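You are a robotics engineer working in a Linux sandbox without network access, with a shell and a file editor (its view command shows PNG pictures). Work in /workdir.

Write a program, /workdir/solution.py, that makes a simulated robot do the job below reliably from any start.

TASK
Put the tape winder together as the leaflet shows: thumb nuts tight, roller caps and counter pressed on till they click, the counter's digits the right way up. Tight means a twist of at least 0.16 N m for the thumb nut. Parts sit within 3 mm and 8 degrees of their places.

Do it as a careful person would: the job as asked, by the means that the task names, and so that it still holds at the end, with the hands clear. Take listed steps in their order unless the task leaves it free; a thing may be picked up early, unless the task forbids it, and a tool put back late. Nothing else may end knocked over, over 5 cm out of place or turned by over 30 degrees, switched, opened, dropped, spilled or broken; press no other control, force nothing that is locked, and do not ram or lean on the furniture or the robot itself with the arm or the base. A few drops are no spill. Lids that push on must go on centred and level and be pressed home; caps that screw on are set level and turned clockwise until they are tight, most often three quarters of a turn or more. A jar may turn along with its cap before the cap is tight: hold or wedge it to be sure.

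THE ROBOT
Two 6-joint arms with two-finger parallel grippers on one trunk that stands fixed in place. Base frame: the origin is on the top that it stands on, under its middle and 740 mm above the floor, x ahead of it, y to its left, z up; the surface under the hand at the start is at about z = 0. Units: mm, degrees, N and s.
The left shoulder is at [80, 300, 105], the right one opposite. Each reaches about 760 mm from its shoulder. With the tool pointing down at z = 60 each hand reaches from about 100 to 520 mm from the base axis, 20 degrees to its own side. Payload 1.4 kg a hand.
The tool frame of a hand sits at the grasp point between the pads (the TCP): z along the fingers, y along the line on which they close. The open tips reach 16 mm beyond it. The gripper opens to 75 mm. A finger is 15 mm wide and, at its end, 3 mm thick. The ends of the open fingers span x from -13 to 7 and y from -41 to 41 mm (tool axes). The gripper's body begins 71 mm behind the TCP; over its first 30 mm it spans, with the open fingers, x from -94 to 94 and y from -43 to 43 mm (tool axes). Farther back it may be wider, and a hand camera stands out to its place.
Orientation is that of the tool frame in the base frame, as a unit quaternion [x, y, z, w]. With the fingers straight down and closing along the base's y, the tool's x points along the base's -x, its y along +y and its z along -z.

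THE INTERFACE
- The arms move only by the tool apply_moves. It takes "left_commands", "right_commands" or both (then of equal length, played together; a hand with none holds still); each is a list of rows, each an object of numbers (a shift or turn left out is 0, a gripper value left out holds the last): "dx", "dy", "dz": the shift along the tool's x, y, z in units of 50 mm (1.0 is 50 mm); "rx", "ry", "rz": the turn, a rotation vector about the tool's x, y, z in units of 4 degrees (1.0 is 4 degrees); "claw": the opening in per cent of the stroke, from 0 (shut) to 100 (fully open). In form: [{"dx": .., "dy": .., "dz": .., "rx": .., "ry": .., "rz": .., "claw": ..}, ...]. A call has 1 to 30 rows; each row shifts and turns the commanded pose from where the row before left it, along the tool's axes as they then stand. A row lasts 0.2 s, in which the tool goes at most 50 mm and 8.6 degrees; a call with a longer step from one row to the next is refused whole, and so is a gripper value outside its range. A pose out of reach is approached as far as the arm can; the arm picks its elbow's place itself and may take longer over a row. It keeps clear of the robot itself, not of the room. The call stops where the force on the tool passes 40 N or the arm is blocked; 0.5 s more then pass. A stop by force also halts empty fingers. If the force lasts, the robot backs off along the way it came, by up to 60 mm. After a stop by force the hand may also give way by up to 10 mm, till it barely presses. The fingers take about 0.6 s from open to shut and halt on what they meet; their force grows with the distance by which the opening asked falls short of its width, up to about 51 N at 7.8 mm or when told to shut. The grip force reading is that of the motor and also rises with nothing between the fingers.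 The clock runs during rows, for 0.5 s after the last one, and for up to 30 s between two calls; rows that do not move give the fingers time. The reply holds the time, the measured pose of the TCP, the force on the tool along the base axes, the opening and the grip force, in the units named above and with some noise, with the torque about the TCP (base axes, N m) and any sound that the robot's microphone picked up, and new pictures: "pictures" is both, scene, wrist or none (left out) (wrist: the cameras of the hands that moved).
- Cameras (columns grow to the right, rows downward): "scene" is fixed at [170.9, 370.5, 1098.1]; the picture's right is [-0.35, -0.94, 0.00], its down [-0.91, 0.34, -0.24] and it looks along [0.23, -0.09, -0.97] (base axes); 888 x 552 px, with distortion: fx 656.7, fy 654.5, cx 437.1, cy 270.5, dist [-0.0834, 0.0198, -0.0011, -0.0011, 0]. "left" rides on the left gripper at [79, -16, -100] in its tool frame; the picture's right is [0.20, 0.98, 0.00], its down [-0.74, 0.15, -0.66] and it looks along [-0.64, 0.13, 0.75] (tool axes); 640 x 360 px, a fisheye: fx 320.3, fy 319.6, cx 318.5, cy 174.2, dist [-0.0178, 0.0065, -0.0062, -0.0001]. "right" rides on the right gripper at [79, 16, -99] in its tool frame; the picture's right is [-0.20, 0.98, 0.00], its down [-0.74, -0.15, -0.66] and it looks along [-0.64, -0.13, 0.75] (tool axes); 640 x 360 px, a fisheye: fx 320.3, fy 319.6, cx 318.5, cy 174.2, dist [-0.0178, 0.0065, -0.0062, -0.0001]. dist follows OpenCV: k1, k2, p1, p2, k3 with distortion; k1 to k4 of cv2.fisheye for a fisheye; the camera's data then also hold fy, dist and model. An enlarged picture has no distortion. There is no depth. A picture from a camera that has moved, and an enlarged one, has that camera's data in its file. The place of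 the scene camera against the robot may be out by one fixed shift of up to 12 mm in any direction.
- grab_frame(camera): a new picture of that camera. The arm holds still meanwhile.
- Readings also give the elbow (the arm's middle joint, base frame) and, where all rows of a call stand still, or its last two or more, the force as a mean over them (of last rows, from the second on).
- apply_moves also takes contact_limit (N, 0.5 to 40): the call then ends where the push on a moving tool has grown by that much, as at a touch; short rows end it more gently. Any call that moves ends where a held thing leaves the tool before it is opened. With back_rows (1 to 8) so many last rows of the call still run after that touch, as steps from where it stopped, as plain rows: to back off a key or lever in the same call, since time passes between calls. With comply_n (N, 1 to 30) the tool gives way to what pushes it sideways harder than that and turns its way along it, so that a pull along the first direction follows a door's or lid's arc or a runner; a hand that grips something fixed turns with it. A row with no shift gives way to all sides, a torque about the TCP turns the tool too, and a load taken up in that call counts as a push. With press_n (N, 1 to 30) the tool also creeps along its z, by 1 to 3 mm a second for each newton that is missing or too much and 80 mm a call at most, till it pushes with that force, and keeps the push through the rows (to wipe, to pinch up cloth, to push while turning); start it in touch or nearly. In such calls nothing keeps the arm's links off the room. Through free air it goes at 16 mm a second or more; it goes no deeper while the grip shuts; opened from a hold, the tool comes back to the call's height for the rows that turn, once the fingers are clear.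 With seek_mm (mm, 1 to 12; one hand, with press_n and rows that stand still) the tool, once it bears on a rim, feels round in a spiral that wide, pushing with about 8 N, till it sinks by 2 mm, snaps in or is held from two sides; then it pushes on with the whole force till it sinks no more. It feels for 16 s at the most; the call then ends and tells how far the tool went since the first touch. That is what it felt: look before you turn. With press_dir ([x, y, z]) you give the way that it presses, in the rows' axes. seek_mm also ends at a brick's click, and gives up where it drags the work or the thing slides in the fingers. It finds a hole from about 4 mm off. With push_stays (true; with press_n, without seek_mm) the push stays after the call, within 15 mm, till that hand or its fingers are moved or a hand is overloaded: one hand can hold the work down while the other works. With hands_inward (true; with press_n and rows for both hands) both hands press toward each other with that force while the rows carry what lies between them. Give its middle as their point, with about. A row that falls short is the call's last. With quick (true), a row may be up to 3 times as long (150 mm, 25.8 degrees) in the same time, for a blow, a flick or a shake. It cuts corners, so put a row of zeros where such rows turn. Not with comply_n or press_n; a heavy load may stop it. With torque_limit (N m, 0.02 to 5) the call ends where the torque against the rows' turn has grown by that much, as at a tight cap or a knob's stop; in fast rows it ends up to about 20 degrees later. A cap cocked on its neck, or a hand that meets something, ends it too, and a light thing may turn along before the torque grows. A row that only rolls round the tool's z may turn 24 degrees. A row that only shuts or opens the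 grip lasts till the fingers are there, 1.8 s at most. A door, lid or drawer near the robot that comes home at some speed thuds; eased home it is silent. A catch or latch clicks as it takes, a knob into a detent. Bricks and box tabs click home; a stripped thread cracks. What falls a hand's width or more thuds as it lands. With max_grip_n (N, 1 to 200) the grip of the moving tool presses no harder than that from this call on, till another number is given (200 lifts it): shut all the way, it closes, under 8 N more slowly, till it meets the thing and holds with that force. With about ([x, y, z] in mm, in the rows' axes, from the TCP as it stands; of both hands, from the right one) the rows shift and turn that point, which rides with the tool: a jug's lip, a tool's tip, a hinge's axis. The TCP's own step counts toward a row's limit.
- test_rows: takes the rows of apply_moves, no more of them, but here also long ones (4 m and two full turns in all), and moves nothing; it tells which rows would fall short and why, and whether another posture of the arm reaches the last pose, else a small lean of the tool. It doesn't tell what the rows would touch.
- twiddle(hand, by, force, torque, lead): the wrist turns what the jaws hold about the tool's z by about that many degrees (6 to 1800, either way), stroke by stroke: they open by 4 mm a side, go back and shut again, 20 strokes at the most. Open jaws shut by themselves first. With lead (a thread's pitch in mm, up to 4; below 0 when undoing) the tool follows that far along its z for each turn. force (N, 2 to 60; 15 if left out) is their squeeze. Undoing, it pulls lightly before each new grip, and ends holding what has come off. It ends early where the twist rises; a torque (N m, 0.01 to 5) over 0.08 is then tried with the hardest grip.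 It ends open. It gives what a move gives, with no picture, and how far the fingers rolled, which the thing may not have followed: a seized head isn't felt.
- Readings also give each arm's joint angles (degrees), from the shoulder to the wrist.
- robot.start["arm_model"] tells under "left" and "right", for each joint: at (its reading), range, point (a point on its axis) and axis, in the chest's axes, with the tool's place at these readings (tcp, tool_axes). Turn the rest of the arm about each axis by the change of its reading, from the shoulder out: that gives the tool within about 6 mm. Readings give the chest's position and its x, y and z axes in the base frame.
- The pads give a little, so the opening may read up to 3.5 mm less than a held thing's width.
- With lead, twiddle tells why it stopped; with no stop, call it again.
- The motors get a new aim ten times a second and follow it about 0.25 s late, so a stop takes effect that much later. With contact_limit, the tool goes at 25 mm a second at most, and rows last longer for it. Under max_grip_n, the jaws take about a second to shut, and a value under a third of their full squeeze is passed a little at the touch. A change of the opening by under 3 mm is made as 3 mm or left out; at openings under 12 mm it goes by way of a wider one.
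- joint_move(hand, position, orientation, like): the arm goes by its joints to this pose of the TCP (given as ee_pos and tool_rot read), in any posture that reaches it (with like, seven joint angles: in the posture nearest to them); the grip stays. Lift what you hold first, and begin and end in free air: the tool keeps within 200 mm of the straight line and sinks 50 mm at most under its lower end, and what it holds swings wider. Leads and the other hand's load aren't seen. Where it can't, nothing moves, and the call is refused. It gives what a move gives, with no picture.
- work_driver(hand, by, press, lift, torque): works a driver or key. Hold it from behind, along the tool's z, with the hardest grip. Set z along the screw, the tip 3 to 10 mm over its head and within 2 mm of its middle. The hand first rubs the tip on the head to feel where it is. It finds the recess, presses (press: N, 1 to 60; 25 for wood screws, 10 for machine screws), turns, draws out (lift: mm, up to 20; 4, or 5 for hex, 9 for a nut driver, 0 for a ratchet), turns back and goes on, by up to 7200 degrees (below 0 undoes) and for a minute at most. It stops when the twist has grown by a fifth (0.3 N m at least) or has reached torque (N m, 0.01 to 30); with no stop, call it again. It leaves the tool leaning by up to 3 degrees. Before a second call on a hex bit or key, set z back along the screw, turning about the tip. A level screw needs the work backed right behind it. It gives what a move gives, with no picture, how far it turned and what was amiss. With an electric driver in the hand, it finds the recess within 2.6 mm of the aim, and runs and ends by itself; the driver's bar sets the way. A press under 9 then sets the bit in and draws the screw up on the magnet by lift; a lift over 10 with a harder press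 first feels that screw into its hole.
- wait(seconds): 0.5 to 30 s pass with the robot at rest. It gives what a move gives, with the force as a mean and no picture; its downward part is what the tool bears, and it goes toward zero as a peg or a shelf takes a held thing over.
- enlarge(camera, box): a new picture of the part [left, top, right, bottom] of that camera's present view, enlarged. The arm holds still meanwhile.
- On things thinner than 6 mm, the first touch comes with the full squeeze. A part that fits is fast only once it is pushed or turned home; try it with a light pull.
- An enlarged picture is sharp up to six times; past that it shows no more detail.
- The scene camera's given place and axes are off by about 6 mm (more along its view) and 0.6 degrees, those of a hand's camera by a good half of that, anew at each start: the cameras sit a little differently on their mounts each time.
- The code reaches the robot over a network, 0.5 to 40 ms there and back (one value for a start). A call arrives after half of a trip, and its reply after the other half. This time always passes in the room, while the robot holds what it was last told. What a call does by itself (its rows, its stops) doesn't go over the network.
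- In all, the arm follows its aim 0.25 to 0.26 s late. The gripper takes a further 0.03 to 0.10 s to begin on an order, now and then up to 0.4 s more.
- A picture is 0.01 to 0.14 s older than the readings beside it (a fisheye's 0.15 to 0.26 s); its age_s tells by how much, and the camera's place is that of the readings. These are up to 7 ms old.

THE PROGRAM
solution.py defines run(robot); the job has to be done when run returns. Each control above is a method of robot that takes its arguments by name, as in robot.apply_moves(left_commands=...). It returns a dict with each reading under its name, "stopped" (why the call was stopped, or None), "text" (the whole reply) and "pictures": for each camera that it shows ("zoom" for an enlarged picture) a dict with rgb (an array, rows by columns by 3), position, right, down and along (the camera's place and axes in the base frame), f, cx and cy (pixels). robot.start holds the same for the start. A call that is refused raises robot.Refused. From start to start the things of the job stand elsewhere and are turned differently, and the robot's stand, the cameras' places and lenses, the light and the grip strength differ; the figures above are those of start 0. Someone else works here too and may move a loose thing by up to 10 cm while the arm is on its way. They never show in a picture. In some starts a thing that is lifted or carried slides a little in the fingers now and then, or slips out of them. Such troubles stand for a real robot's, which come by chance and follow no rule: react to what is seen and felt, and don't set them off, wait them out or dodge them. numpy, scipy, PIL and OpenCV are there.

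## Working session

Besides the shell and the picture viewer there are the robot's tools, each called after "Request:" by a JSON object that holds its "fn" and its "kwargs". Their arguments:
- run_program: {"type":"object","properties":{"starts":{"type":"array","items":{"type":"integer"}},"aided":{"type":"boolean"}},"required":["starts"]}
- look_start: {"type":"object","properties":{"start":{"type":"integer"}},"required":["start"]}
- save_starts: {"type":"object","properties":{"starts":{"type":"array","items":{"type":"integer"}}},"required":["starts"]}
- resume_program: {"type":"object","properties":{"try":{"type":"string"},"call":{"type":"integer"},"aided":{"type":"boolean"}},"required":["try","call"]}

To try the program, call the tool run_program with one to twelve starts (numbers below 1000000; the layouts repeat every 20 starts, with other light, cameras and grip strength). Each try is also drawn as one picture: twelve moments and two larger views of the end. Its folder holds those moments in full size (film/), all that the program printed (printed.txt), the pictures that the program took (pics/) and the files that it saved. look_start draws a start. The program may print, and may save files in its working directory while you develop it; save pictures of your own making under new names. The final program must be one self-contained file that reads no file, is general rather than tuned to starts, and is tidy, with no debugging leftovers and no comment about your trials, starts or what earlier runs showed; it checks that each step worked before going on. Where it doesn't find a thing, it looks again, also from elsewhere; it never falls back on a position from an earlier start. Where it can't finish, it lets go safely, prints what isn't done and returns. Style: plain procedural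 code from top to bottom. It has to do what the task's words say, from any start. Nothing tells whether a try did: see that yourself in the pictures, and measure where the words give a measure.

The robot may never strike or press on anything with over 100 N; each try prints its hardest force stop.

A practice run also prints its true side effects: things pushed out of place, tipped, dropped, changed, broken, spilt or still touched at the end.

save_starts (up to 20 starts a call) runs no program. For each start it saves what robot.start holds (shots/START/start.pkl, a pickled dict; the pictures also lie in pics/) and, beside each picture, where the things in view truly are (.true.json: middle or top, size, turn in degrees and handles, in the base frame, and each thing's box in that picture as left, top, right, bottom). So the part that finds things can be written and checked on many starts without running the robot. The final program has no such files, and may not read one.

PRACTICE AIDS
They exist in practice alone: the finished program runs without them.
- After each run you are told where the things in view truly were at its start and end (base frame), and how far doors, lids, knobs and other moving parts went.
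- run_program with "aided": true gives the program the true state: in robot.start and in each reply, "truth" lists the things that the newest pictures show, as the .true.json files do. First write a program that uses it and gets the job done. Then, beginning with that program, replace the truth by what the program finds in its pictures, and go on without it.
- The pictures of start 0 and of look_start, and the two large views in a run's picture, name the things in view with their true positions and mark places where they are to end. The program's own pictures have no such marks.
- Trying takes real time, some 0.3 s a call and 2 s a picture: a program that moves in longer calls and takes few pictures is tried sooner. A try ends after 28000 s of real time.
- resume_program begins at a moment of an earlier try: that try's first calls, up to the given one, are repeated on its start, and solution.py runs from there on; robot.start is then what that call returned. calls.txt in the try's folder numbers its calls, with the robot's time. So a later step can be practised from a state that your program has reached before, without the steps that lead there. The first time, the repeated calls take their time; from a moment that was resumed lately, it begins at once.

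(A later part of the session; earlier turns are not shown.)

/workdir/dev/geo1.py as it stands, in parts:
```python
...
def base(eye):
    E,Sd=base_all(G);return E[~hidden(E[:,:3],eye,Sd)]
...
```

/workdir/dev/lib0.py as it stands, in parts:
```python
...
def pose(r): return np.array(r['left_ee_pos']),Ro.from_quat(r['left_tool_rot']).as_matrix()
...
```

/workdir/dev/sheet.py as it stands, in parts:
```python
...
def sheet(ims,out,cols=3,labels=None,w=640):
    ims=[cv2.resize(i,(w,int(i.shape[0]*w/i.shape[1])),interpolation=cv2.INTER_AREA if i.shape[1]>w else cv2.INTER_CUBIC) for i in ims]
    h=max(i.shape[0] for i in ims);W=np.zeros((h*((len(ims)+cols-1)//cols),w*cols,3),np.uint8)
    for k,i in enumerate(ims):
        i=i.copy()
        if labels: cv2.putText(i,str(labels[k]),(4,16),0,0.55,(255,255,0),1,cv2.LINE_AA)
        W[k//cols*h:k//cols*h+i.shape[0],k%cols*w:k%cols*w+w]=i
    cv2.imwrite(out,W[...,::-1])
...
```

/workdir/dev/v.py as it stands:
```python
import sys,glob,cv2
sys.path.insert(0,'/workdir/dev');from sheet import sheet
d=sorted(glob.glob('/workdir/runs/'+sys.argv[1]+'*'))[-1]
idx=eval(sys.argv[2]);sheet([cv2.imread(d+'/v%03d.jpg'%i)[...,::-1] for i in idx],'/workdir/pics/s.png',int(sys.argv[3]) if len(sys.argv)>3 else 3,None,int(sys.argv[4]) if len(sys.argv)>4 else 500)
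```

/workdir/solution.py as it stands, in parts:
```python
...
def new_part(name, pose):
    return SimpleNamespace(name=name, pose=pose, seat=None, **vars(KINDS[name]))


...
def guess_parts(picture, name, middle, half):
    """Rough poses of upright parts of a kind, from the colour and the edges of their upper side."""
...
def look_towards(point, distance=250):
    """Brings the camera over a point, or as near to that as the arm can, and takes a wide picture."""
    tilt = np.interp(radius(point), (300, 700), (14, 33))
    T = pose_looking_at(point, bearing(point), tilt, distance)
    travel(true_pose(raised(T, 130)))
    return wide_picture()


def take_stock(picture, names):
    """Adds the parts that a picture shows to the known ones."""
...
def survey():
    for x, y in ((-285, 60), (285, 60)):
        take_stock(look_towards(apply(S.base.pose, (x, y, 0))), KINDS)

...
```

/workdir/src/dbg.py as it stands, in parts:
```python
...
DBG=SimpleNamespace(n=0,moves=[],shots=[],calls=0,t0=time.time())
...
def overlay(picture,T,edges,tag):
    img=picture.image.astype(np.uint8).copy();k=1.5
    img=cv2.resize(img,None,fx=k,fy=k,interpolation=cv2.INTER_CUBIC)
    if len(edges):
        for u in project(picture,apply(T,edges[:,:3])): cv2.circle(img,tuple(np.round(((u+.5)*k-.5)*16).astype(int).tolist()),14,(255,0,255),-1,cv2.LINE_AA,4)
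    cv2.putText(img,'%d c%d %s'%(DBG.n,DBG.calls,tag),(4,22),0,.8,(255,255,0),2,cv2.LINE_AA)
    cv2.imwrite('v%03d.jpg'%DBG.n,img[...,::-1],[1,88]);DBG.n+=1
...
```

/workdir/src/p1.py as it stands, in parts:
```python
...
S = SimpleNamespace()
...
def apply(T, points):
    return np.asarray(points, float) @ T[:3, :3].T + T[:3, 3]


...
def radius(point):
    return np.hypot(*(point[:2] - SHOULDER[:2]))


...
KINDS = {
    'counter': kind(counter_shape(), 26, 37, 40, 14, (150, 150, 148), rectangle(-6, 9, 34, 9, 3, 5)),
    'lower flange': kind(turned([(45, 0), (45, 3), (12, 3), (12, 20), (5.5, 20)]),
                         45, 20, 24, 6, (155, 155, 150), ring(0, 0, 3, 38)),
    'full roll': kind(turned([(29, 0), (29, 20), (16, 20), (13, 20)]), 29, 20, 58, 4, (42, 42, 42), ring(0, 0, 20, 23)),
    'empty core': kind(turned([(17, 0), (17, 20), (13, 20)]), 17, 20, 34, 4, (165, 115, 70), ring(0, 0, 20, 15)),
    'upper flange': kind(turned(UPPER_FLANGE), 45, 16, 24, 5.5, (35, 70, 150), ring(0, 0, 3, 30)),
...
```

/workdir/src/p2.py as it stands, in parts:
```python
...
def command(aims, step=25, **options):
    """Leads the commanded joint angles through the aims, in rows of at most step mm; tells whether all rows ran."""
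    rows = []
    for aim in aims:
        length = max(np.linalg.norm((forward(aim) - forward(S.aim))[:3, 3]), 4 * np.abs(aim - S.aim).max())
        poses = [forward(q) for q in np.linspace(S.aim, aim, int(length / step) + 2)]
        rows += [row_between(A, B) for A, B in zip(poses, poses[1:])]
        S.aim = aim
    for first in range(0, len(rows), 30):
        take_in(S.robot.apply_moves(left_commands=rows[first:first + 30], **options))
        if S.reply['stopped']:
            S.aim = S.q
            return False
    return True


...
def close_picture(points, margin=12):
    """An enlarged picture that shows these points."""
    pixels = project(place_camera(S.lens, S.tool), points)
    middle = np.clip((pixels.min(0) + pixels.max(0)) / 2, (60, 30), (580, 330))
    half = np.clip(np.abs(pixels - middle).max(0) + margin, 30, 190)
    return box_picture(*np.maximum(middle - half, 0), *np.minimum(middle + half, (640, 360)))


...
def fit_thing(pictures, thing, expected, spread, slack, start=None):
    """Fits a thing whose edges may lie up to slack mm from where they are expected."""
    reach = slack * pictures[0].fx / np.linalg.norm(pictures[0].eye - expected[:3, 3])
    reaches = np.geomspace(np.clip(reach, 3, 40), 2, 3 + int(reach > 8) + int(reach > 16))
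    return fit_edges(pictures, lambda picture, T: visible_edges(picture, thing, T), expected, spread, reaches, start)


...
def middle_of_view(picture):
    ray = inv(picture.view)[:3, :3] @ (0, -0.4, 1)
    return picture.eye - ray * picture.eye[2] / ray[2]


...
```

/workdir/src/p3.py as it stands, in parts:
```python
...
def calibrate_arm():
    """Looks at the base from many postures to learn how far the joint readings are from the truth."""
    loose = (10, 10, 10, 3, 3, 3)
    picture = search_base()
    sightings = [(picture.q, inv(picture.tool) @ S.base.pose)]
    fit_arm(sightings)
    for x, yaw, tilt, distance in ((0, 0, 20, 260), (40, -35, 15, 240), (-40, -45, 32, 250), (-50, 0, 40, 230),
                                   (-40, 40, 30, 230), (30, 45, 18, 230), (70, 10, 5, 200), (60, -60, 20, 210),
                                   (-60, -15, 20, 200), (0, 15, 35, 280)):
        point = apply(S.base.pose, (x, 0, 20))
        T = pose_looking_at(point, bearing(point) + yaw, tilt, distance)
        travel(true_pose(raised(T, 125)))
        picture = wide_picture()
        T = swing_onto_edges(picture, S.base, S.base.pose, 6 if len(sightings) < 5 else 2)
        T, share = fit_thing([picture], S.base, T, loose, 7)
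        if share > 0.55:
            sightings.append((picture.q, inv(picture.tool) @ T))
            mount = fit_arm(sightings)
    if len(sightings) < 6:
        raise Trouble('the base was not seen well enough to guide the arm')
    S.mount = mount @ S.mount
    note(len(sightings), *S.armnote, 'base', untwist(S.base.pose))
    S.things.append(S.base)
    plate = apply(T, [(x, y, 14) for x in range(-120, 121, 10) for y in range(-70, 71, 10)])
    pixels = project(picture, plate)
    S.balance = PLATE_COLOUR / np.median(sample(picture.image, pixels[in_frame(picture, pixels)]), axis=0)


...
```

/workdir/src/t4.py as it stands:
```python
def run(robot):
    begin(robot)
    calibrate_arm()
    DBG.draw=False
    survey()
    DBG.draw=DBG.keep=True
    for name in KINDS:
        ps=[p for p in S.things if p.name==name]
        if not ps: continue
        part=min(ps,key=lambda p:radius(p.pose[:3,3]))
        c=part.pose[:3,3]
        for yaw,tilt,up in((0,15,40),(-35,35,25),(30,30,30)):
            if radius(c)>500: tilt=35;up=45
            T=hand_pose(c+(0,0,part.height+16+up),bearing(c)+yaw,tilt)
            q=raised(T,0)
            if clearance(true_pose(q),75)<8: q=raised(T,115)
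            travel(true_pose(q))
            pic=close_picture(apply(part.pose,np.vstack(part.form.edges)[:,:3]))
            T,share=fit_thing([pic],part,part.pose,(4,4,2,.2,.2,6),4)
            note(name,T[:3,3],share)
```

Request:
{"fn": "run_program", "kwargs": {"starts": [7]}}

```text
start 7: the program ran to its end; ended at 0 s after 0 calls; force stops 0; side effects: none; picture: runs/013_start7/film.png
truly, at the start (base frame, mm): winder base middle [379.0, 283.0, 34.0], turned -136.0 degrees; lower flange middle [707.0, 445.0, 14.0], turned -135.0 degrees; lower flange middle [622.0, 361.0, 14.0], turned -135.0 degrees; full roll middle [631.0, 539.0, 14.0], turned -135.0 degrees; upper flange middle [304.0, 42.0, 12.0], turned -135.0 degrees; empty core middle [576.0, 484.0, 14.0], turned -135.0 degrees; crank flange middle [219.0, -42.0, 12.0], turned -135.0 degrees; guide roller middle [260.0, 120.0, 16.0], turned -135.0 degrees; guide roller middle [222.0, 82.0, 16.0], turned -135.0 degrees; guide roller middle [184.0, 44.0, 16.0], turned -135.0 degrees; thumb nut middle [99.0, 47.0, 13.0], turned 135.0 degrees; thumb nut middle [143.0, 3.0, 13.0], turned 135.0 degrees; roller cap middle [216.0, 164.0, 11.0], turned 135.0 degrees; roller cap middle [178.0, 126.0, 11.0], turned 135.0 degrees; roller cap middle [140.0, 88.0, 11.0], turned 135.0 degrees; counter middle [525.0, 433.0, 23.0], turned -135.0 degrees
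truly, at the end (base frame, mm): winder base middle [379.0, 283.0, 34.0], turned -136.0 degrees; lower flange middle [707.0, 445.0, 14.0], turned -135.0 degrees; lower flange middle [622.0, 361.0, 14.0], turned -135.0 degrees; full roll middle [631.0, 539.0, 14.0], turned -135.0 degrees; upper flange middle [304.0, 42.0, 12.0], turned -135.0 degrees; empty core middle [576.0, 484.0, 14.0], turned -135.0 degrees; crank flange middle [219.0, -42.0, 12.0], turned -135.0 degrees; guide roller middle [260.0, 120.0, 16.0], turned -135.0 degrees; guide roller middle [222.0, 82.0, 16.0], turned -135.0 degrees; guide roller middle [184.0, 44.0, 16.0], turned -135.0 degrees; thumb nut middle [99.0, 47.0, 13.0], turned 135.0 degrees; thumb nut middle [143.0, 3.0, 13.0], turned 135.0 degrees; roller cap middle [216.0, 164.0, 11.0], turned 135.0 degrees; roller cap middle [178.0, 126.0, 11.0], turned 135.0 degrees; roller cap middle [140.0, 88.0, 11.0], turned 135.0 degrees; counter middle [525.0, 433.0, 23.0], turned -135.0 degrees

  File "solution.py", line 841, in run
    begin(robot)
    ~~~~~^^^^^^^
  File "solution.py", line 750, in begin
    take_in(robot.start)
    ~~~~~~~^^^^^^^^^^^^^
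  File "solution.py", line 881, in take_in
    DBG.moves.append(dict(call=DBG.calls,t=r['t'],aim=getattr(S,'aim',S.q).copy(),q=S.q.copy(),tool=S.tool,F=r['left_contact_force'],M=r['left_wrist_torque'],gap=S.gap,gf=r['left_finger_force'],stopped=r['stopped'],held=S.held.name if S.held else None))
                                                      ^^^^^^^^^^^^^^^^^^^^^^^^^
AttributeError: 'NoneType' object has no attribute 'copy'
```

```bash
cd /workdir; cat runs/013_start7/log.txt | cut -c1-330; python3 dev/v.py 013 "[14,15,16,17,20,23,26,29,32,33,34,35,36,38,39,40]" 4 480
```

```text
[0] Traceback (most recent call last):
  File "solution.py", line 898, in run
    try: _run(Spy(robot))
         ~~~~^^^^^^^^^^^^
  File "solution.py", line 841, in run
    begin(robot)
    ~~~~~^^^^^^^
  File "solution.py", line 750, in begin
    take_in(robot.start)
    ~~~~~~~^^^^^^^^^^^^^
  File "solution.py", line 881, in take_in
    DBG.moves.append(dict(call=DBG.calls,t=r['t'],aim=getattr(S,'aim',S.q).copy(),q=S.q.copy(),tool=S.tool,F=r['left_contact_force'],M=r['left_wrist_torque'],gap=S.gap,gf=r['left_finger_force'],stopped=r['stopped'],held=S.held.name if S.held else None))
                                                      ^^^^^^^^^^^^^^^^^^^^^^^^^
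AttributeError: 'NoneType' object has no attribute 'copy'

[0] real s 0.05 sim t 0.0[ WARN:0@0.007] global loadsave.cpp:275 findDecoder imread_('/workdir/runs/013_start7/v014.jpg'): can't open/read file: check file path/integrity
Traceback (most recent call last):
  File "/workdir/dev/v.py", line 4, in <module>
    idx=eval(sys.argv[2]);sheet([cv2.imread(d+'/v%03d.jpg'%i)[...,::-1] for i in idx],'/workdir/pics/s.png',int(sys.argv[3]) if len(sys.argv)>3 else 3,None,int(sys.argv[4]) if len(sys.argv)>4 else 500)
                                 ~~~~~~~~~~~~~~~~~~~~~~~~~~~~^^^^^^^^^^
TypeError: 'NoneType' object is not subscriptable
```

```bash
cd /workdir; sed -i "s/aim=getattr(S,'aim',S.q).copy()/aim=(S.q if S.aim is None else S.aim).copy()/" src/dbg.py; cat src/p?.py src/t4.py src/dbg.py > solution.py; python3 -m pyflakes solution.py | head
```

```text
python3.13: No module named pyflakes
```

Request:
{"fn": "run_program", "kwargs": {"starts": [7]}}

```text
start 7: the program ran to its end; ended at 84 s after 60 calls; force stops 0; side effects: none; picture: runs/014_start7/film.png
truly, at the start (base frame, mm): winder base middle [379.0, 283.0, 34.0], turned -136.0 degrees; lower flange middle [707.0, 445.0, 14.0], turned -135.0 degrees; lower flange middle [622.0, 361.0, 14.0], turned -135.0 degrees; full roll middle [631.0, 539.0, 14.0], turned -135.0 degrees; upper flange middle [304.0, 42.0, 12.0], turned -135.0 degrees; empty core middle [576.0, 484.0, 14.0], turned -135.0 degrees; crank flange middle [219.0, -42.0, 12.0], turned -135.0 degrees; guide roller middle [260.0, 120.0, 16.0], turned -135.0 degrees; guide roller middle [222.0, 82.0, 16.0], turned -135.0 degrees; guide roller middle [184.0, 44.0, 16.0], turned -135.0 degrees; thumb nut middle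 [99.0, 47.0, 13.0], turned 135.0 degrees; thumb nut middle [143.0, 3.0, 13.0], turned 135.0 degrees; roller cap middle [216.0, 164.0, 11.0], turned 135.0 degrees; roller cap middle [178.0, 126.0, 11.0], turned 135.0 degrees; roller cap middle [140.0, 88.0, 11.0], turned 135.0 degrees; counter middle [525.0, 433.0, 23.0], turned -135.0 degrees
truly, at the end (base frame, mm): winder base middle [379.0, 283.0, 34.0], turned -136.0 degrees; lower flange middle [707.0, 445.0, 14.0], turned -135.0 degrees; lower flange middle [622.0, 361.0, 14.0], turned -135.0 degrees; full roll middle [631.0, 539.0, 14.0], turned -135.0 degrees; upper flange middle [304.0, 42.0, 12.0], turned -135.0 degrees; empty core middle [576.0, 484.0, 14.0], turned -135.0 degrees; crank flange middle [219.0, -42.0, 12.0], turned -135.0 degrees; guide roller middle [260.0, 120.0, 16.0], turned -135.0 degrees; guide roller middle [222.0, 82.0, 16.0], turned -135.0 degrees; guide roller middle [184.0, 44.0, 16.0], turned -135.0 degrees; roller cap middle [216.0, 164.0, 11.0], turned 135.0 degrees; roller cap middle [178.0, 126.0, 11.0], turned 135.0 degrees; roller cap middle [140.0, 88.0, 11.0], turned 135.0 degrees; counter middle [525.0, 433.0, 23.0], turned -135.0 degrees; roller tray middle [219.0, 42.0, 6.0], turned -135.0 degrees; winder leaflet middle [621.0, 85.0, 133.0], turned -136.0 degrees
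^^^^^^^^^^^^^^^^^^^^^^^^^^
  File "solution.py", line 347, in command
    take_in(S.robot.apply_moves(left_commands=rows[first:first + 30], **options))
            ~~~~~~~~~~~~~~~~~~~^^^^^^^^^^^^^^^^^^^^^^^^^^^^^^^^^^^^^^^^^^^^^^^^^
  File "solution.py", line 872, in f
    DBG.calls+=1;o=getattr(s.r,k)(**a)
                   ~~~~~~~~~~~~~~^^^^^
           ~~~~~~~~~~~~^^
Refused: row 1 steps farther than a row can; nothing moved
```

```bash
cd /workdir; cat runs/014_start7/log.txt | cut -c1-330; ls runs/014_start7/v* | wc -l
```

```text
[9] fingers [ 1.33 -2.59 -3.39 -0.15  0.3  -0.14] 0.95
[11] base guesses [np.float64(0.13650306748466257), np.float64(0.800302571860817)]
[31] 11 arm [ 0.   -0.87  0.04  0.86 -0.84  2.09  0.   -0.03 -0.04 -0.07 -1.13  0.   -0.77  0.52  0.45 -0.   -0.01 -0.04 -0.11 -0.02  0.04 -0.08 -0.16  0.04] rms [0.62 0.69 0.66 1.26 1.35 0.86] base [ 373.47  279.56    0.45   -0.01   -0.   -135.73]
[33] found empty core [570.   481.07   3.24] -0.0 0.91
[33] found lower flange [698.94 441.97   3.53] 3.24 0.71
[33] found lower flange [616.25 357.57   2.19] -2.17 0.71
[33] found full roll [625.48 536.63   1.25] -4.44 0.76
[35] found crank flange [213.48 -47.75   5.91] -3.91 0.94
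[35] found upper flange [297.87  38.97   5.61] -0.15 0.91
[35] found guide roller [215.87  78.75   5.56] -0.0 0.98
[35] found guide roller [177.43  40.63   6.89] 0.35 0.96
[35] found guide roller [254.07 117.15   5.03] -0.01 0.93
[35] found roller cap [210.06 161.01   4.8 ] -0.01 0.86
[35] found roller cap [171.96 122.78   5.11] 0.0 0.86
[35] found roller cap [133.51  84.57   6.5 ] -0.03 0.84
[35] found thumb nut [136.17  -1.33   6.93] -0.04 0.72
[37] lower flange [616.29 356.42   2.3 ] 0.65
[39] lower flange [616.71 356.6    2.75] 0.68
[41] lower flange [617.52 355.49   2.3 ] 0.73
[43] full roll [626.27 536.58   1.55] 0.39
[45] full roll [626.75 534.93   2.23] 0.43
[47] full roll [626.9  536.05   2.67] 0.41
[49] empty core [570.5  480.44   3.18] 0.68
[51] empty core [570.58 480.38   2.99] 0.66
[53] empty core [570.5  480.93   2.87] 0.71
[55] upper flange [297.74  38.59   6.58] 0.84
[57] upper flange [297.08  39.01   5.79] 0.91
[59] upper flange [297.92  38.27   7.02] 0.81
[60] Traceback (most recent call last):
  File "solution.py", line 898, in run
    try: _run(Spy(robot))
         ~~~~^^^^^^^^^^^^
  File "solution.py", line 856, in run
    travel(true_pose(q))
    ~~~~~~^^^^^^^^^^^^^^
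  File "solution.py", line 423, in travel
    steer(stops[1:])
    ~~~~~^^^^^^^^^^^
  File "solution.py", line 361, in steer
    if not command(aims + aims[-1:] * (not pause), step):
           ~~~~~~~^^^^^^^^^^^^^^^^^^^^^^^^^^^^^^^^^^^^^^
  File "solution.py", line 347, in command
    take_in(S.robot.apply_moves(left_commands=rows[first:first + 30], **options))
            ~~~~~~~~~~~~~~~~~~~^^^^^^^^^^^^^^^^^^^^^^^^^^^^^^^^^^^^^^^^^^^^^^^^^
  File "solution.py", line 872, in f
    DBG.calls+=1;o=getattr(s.r,k)(**a)
                   ~~~~~~~~~~~~~~^^^^^
           ~~~~~~~~~~~~^^
Refused: row 1 steps farther than a row can; nothing moved

[60] real s 74.69 sim t 83.7
26
```

```bash
cd /workdir; python3 dev/v.py 014 "[14,15,17,18,20,21,23,24]" 4 500
```

```text
(no output)
```

View /workdir/pics/s.png

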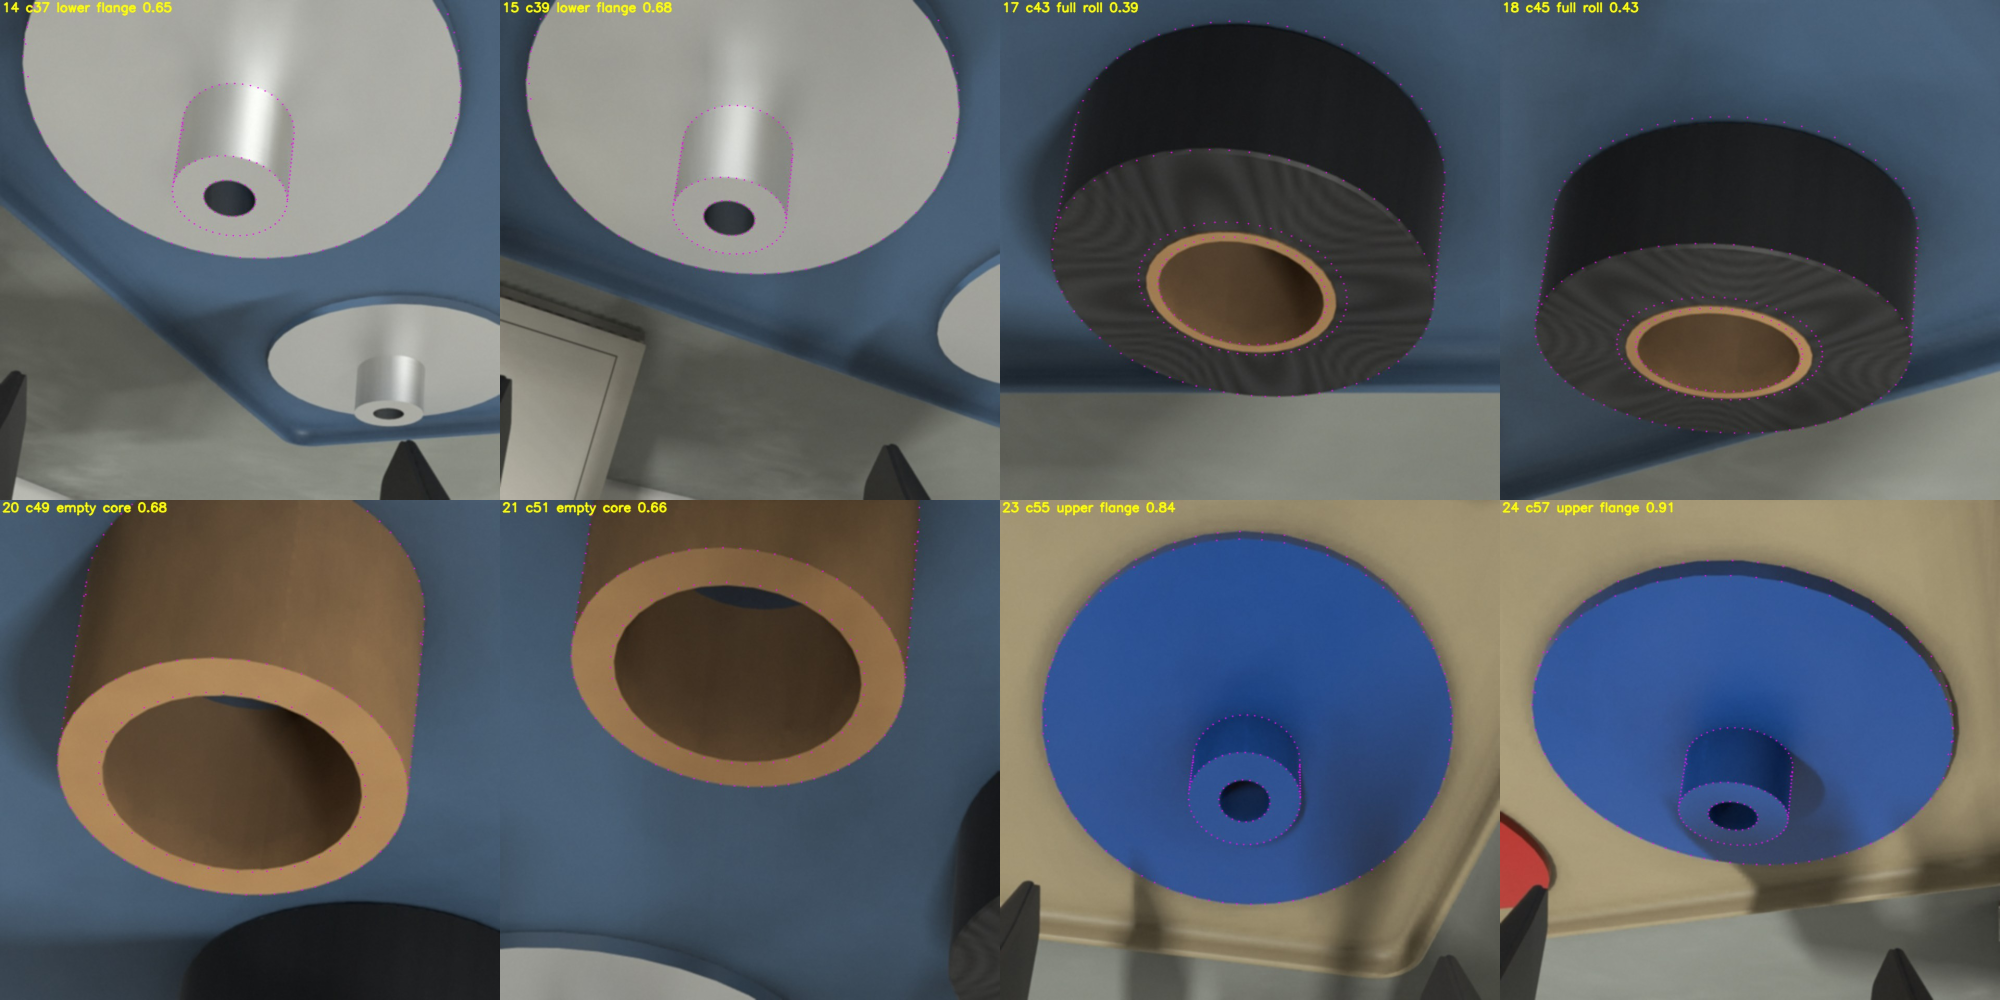

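```bash
cd /workdir; python3 - <<'E'
p=open('src/p2.py').read()
p=p.replace("4 * np.abs(aim - S.aim).max())","3 * np.abs(aim - S.aim).sum())")
p=p.replace('''    reach = slack * pictures[0].fx / np.linalg.norm(pictures[0].eye - expected[:3, 3])
    reaches = np.geomspace(np.clip(reach, 3, 40), 2, 3 + int(reach > 8) + int(reach > 16))
''','''    scale = pictures[0].fx / np.linalg.norm(pictures[0].eye - expected[:3, 3])
    first, last = np.clip(slack * scale, 3, 45), max(2, 0.45 * scale)
    reaches = np.geomspace(first, last, 3 + int(first > 4 * last) + int(first > 8 * last))
''')
p=p.replace("margin, 30, 190)","margin, 45, 190)")
open('src/p2.py','w').write(p)
p=open('src/p3.py').read()
p=p.replace("    S.mount = mount @ S.mount\n","    S.sightings = sightings\n    S.mount = mount @ S.mount\n")
open('src/p3.py','w').write(p)
p=open('src/p1.py').read()
p=p.replace("(16, 20), (13, 20)]","(14.5, 20), (12.5, 20)]").replace("(17, 20), (13, 20)]","(17, 20), (12.5, 20)]")
open('src/p1.py','w').write(p)
p=open('src/t4.py').read()
p=p.replace("    survey()\n",'''    DBG.keep=True
    for x,y in((-285,60),(285,60)):
        pic=look_towards(apply(S.base.pose,(x,y,0)));take_stock(pic,KINDS)
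        DBG.shots.append(dict(name='survey',pics=[{**vars(pic),'image':pic.image.round().astype(np.uint8)}]));overlay(pic,np.eye(4),[],'survey')
        if x<0 and not any(p.name=='counter' for p in S.things): S.things.append(new_part('counter',guess_parts(pic,'counter',middle_of_view(pic),300)[0]))
''').replace("        if not ps: continue","        if not ps: continue").replace("key=lambda p:radius(p.pose[:3,3]))","key=lambda p:radius(p.pose[:3,3]))").replace("if radius(c)>500: tilt=35;up=45","if radius(c)>520: tilt=35;up=45").replace("[:,:3]))","[:,:3]),25)")
open('src/t4.py','w').write(p)
E
cat src/p?.py src/t4.py src/dbg.py > solution.py
```

```text
(no output)
```

Request:
{"fn": "run_program", "kwargs": {"starts": [11]}}

```text
start 11: the program ran to its end; ended at 160 s after 84 calls; force stops 0; side effects: none; picture: runs/015_start11/film.png
truly, at the start (base frame, mm): winder base middle [404.0, 274.0, 34.0], turned -133.0 degrees; lower flange middle [707.0, 445.0, 14.0], turned -135.0 degrees; lower flange middle [622.0, 361.0, 14.0], turned -135.0 degrees; full roll middle [631.0, 539.0, 14.0], turned -135.0 degrees; upper flange middle [304.0, 42.0, 12.0], turned -135.0 degrees; empty core middle [576.0, 484.0, 14.0], turned -135.0 degrees; crank flange middle [219.0, -42.0, 12.0], turned -135.0 degrees; guide roller middle [260.0, 120.0, 16.0], turned -135.0 degrees; guide roller middle [222.0, 82.0, 16.0], turned -135.0 degrees; guide roller middle [184.0, 44.0, 16.0], turned -135.0 degrees; thumb nut middle [99.0, 47.0, 13.0], turned 135.0 degrees; thumb nut middle [143.0, 3.0, 13.0], turned 135.0 degrees; roller cap middle [216.0, 164.0, 11.0], turned 135.0 degrees; roller cap middle [178.0, 126.0, 11.0], turned 135.0 degrees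; roller cap middle [140.0, 88.0, 11.0], turned 135.0 degrees; counter middle [525.0, 433.0, 23.0], turned -135.0 degrees
truly, at the end (base frame, mm): winder base middle [404.0, 274.0, 34.0], turned -133.0 degrees; lower flange middle [707.0, 445.0, 14.0], turned -135.0 degrees; lower flange middle [622.0, 361.0, 14.0], turned -135.0 degrees; full roll middle [631.0, 539.0, 14.0], turned -135.0 degrees; upper flange middle [304.0, 42.0, 12.0], turned -135.0 degrees; empty core middle [576.0, 484.0, 14.0], turned -135.0 degrees; crank flange middle [219.0, -42.0, 12.0], turned -135.0 degrees; guide roller middle [260.0, 120.0, 16.0], turned -135.0 degrees; guide roller middle [222.0, 82.0, 16.0], turned -135.0 degrees; guide roller middle [184.0, 44.0, 16.0], turned -135.0 degrees; thumb nut middle [99.0, 47.0, 13.0], turned 135.0 degrees; thumb nut middle [143.0, 3.0, 13.0], turned 135.0 degrees; roller cap middle [216.0, 164.0, 11.0], turned 135.0 degrees; counter middle [525.0, 433.0, 23.0], turned -135.0 degrees; roller tray middle [219.0, 42.0, 6.0], turned -135.0 degrees; winder leaflet middle [601.0, 69.0, 133.0], turned -137.0 degrees
```

```bash
cd /workdir; cat runs/015_start11/log.txt | cut -c1-330; python3 dev/v.py 015 "[14,15,16,17,18,31,32,34,35,36,37,38,39,40,41,42]" 4 500
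```

```text
[9] fingers [-0.73 -0.29  0.08 -0.23 -0.17  0.07] 0.98
[11] base guesses [np.float64(0.22038980509745126), np.float64(0.8305847076461769)]
[31] 11 arm [-0.   -0.9  -0.16  1.16  1.3   4.06  0.   -0.01 -0.03 -0.15  0.11  0.   -0.85 -0.11  0.37  0.    0.    0.17 -0.15  0.04  0.03 -0.06 -0.03 -0.14] rms [1.   0.65 0.68 0.7  0.71 0.71] base [ 398.61  274.08    0.37    0.      0.   -132.65]
[34] found full roll [624.4  540.58   1.27] 3.42 0.98
[34] found lower flange [699.5  446.89   2.68] 6.49 0.86
[34] found empty core [569.78 485.27   2.51] 0.22 0.98
[34] found lower flange [616.14 361.81   2.86] 0.26 0.63
[36] found crank flange [215.14 -42.46   2.97] 0.08 0.97
[36] found upper flange [299.57  43.15   2.81] -0.08 0.96
[36] found guide roller [217.14  82.42   3.72] 0.0 1.0
[36] found guide roller [179.2   44.14   4.06] 0.0 0.99
[36] found guide roller [254.98 120.85   3.8 ] 0.0 0.95
[36] found thumb nut [138.35   2.41   3.2 ] -0.01 0.72
[38] counter [517.72 433.54   3.57] 0.53
[40] counter [518.74 433.57   2.3 ] 0.59
[42] counter [516.72 431.6    4.43] 0.56
[44] lower flange [615.7  361.94   1.38] 0.69
[46] lower flange [616.02 362.67   1.87] 0.72
[48] lower flange [615.83 361.64   0.85] 0.79
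[50] full roll [624.77 540.38   1.51] 0.76
[52] full roll [625.04 541.42   1.95] 0.8
[54] full roll [623.89 540.41   0.25] 0.74
[56] empty core [568.35 485.86   2.64] 0.99
[58] empty core [568.38 486.9    2.86] 0.99
[60] empty core [569.64 484.4    2.16] 0.99
[62] upper flange [299.2   44.37   2.83] 0.87
[64] upper flange [299.95  43.37   3.43] 0.93
[66] upper flange [299.88  42.83   3.57] 0.85
[68] crank flange [215.13 -41.4    3.08] 0.89
[70] crank flange [216.86 -41.02   2.64] 0.91
[72] crank flange [215.6  -41.79   3.09] 0.85
[74] thumb nut [138.87   3.58   3.09] 0.65
[76] thumb nut [140.65   3.76   3.41] 0.6
[78] thumb nut [138.9    3.1    3.59] 0.61
[80] guide roller [255.32 120.81   4.76] 0.96
[82] guide roller [255.83 121.18   4.59] 0.98
[84] guide roller [255.29 120.55   4.64] 0.95
[84] real s 129.73 sim t 160.1[ WARN:0@0.048] global loadsave.cpp:275 findDecoder imread_('/workdir/runs/015_start11/v040.jpg'): can't open/read file: check file path/integrity
Traceback (most recent call last):
  File "/workdir/dev/v.py", line 4, in <module>
    idx=eval(sys.argv[2]);sheet([cv2.imread(d+'/v%03d.jpg'%i)[...,::-1] for i in idx],'/workdir/pics/s.png',int(sys.argv[3]) if len(sys.argv)>3 else 3,None,int(sys.argv[4]) if len(sys.argv)>4 else 500)
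                                 ~~~~~~~~~~~~~~~~~~~~~~~~~~~~^^^^^^^^^^
TypeError: 'NoneType' object is not subscriptable
```

View /workdir/pics/s.png

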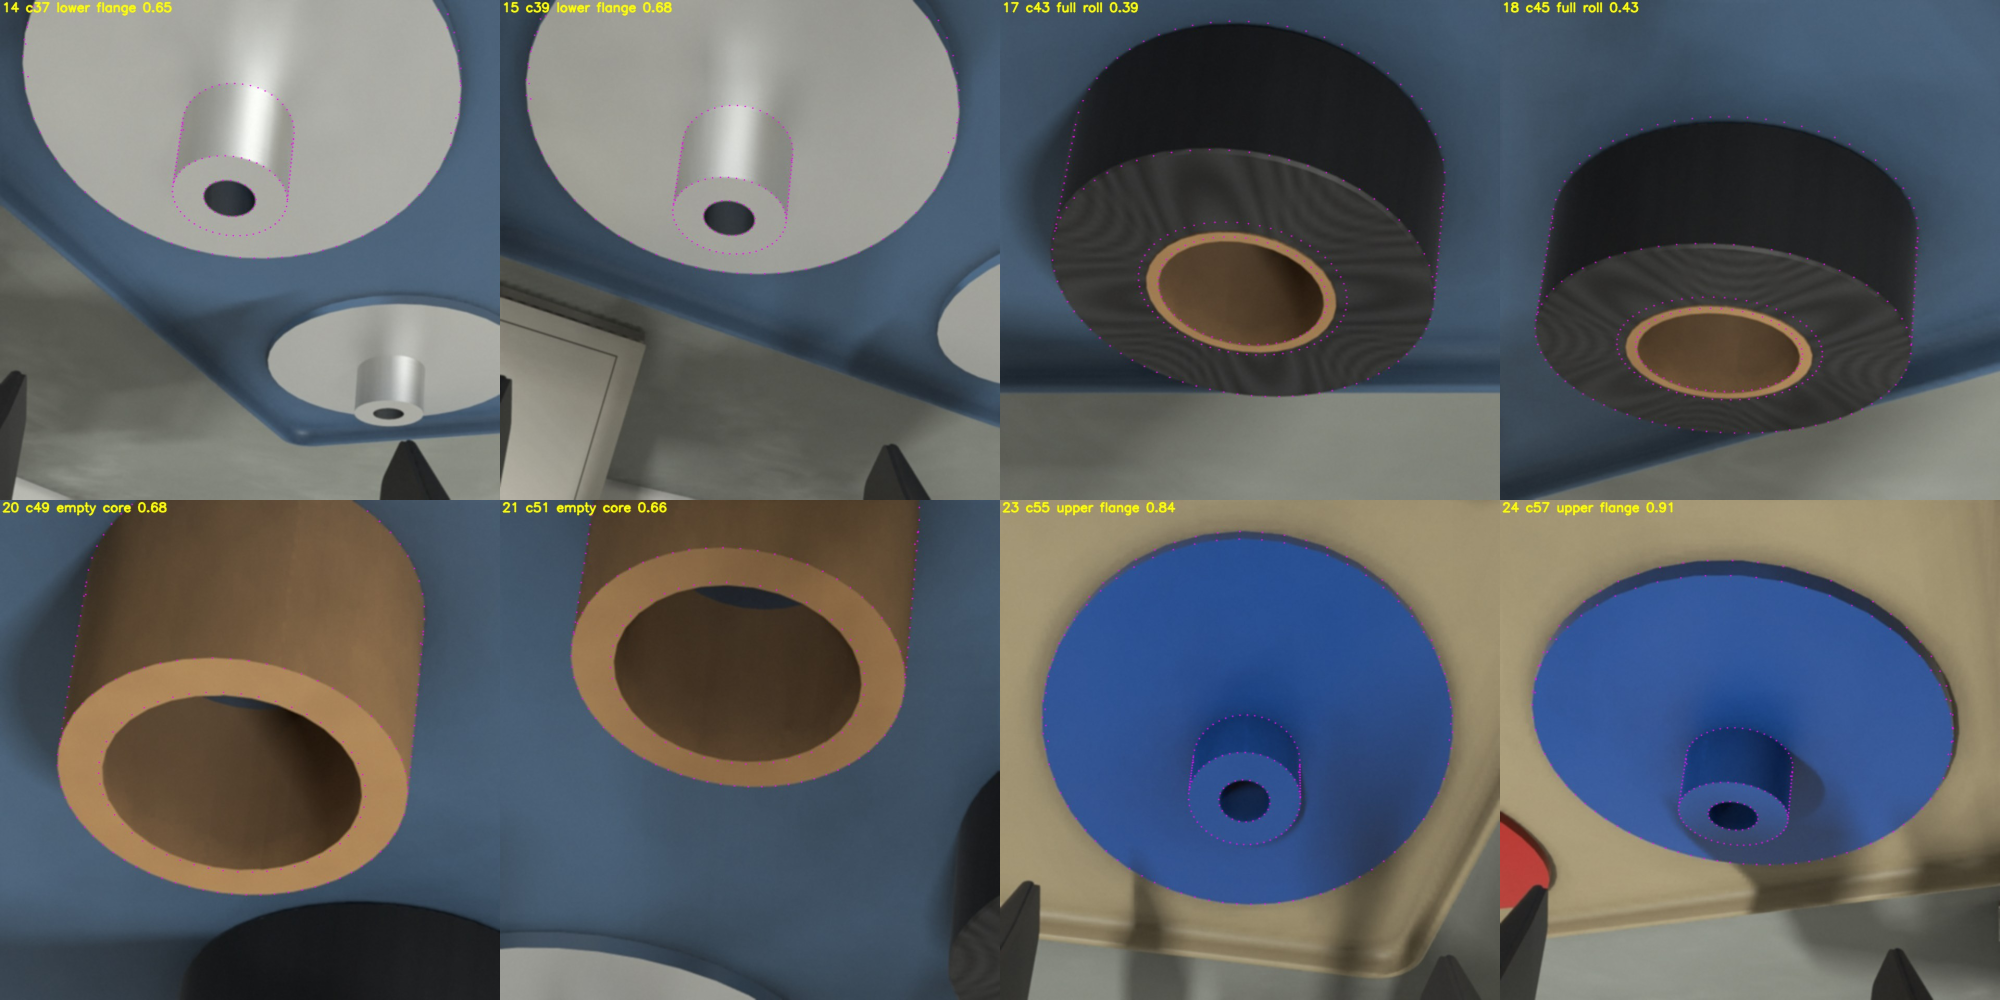

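```bash
cd /workdir; cat > dev/v.py <<'E'
import sys,glob,cv2,os
sys.path.insert(0,'/workdir/dev');from sheet import sheet
d=sorted(glob.glob('/workdir/runs/'+sys.argv[1]+'*'))[-1]
fs=[f for f in(d+'/v%03d.jpg'%i for i in eval(sys.argv[2])) if os.path.exists(f)]
sheet([cv2.imread(f)[...,::-1] for f in fs],'/workdir/pics/s.png',int(sys.argv[3]) if len(sys.argv)>3 else 3,None,int(sys.argv[4]) if len(sys.argv)>4 else 500)
E
python3 dev/v.py 015 "[14,15,16,17,18,31,34,35]" 4 500
```

```text
(no output)
```

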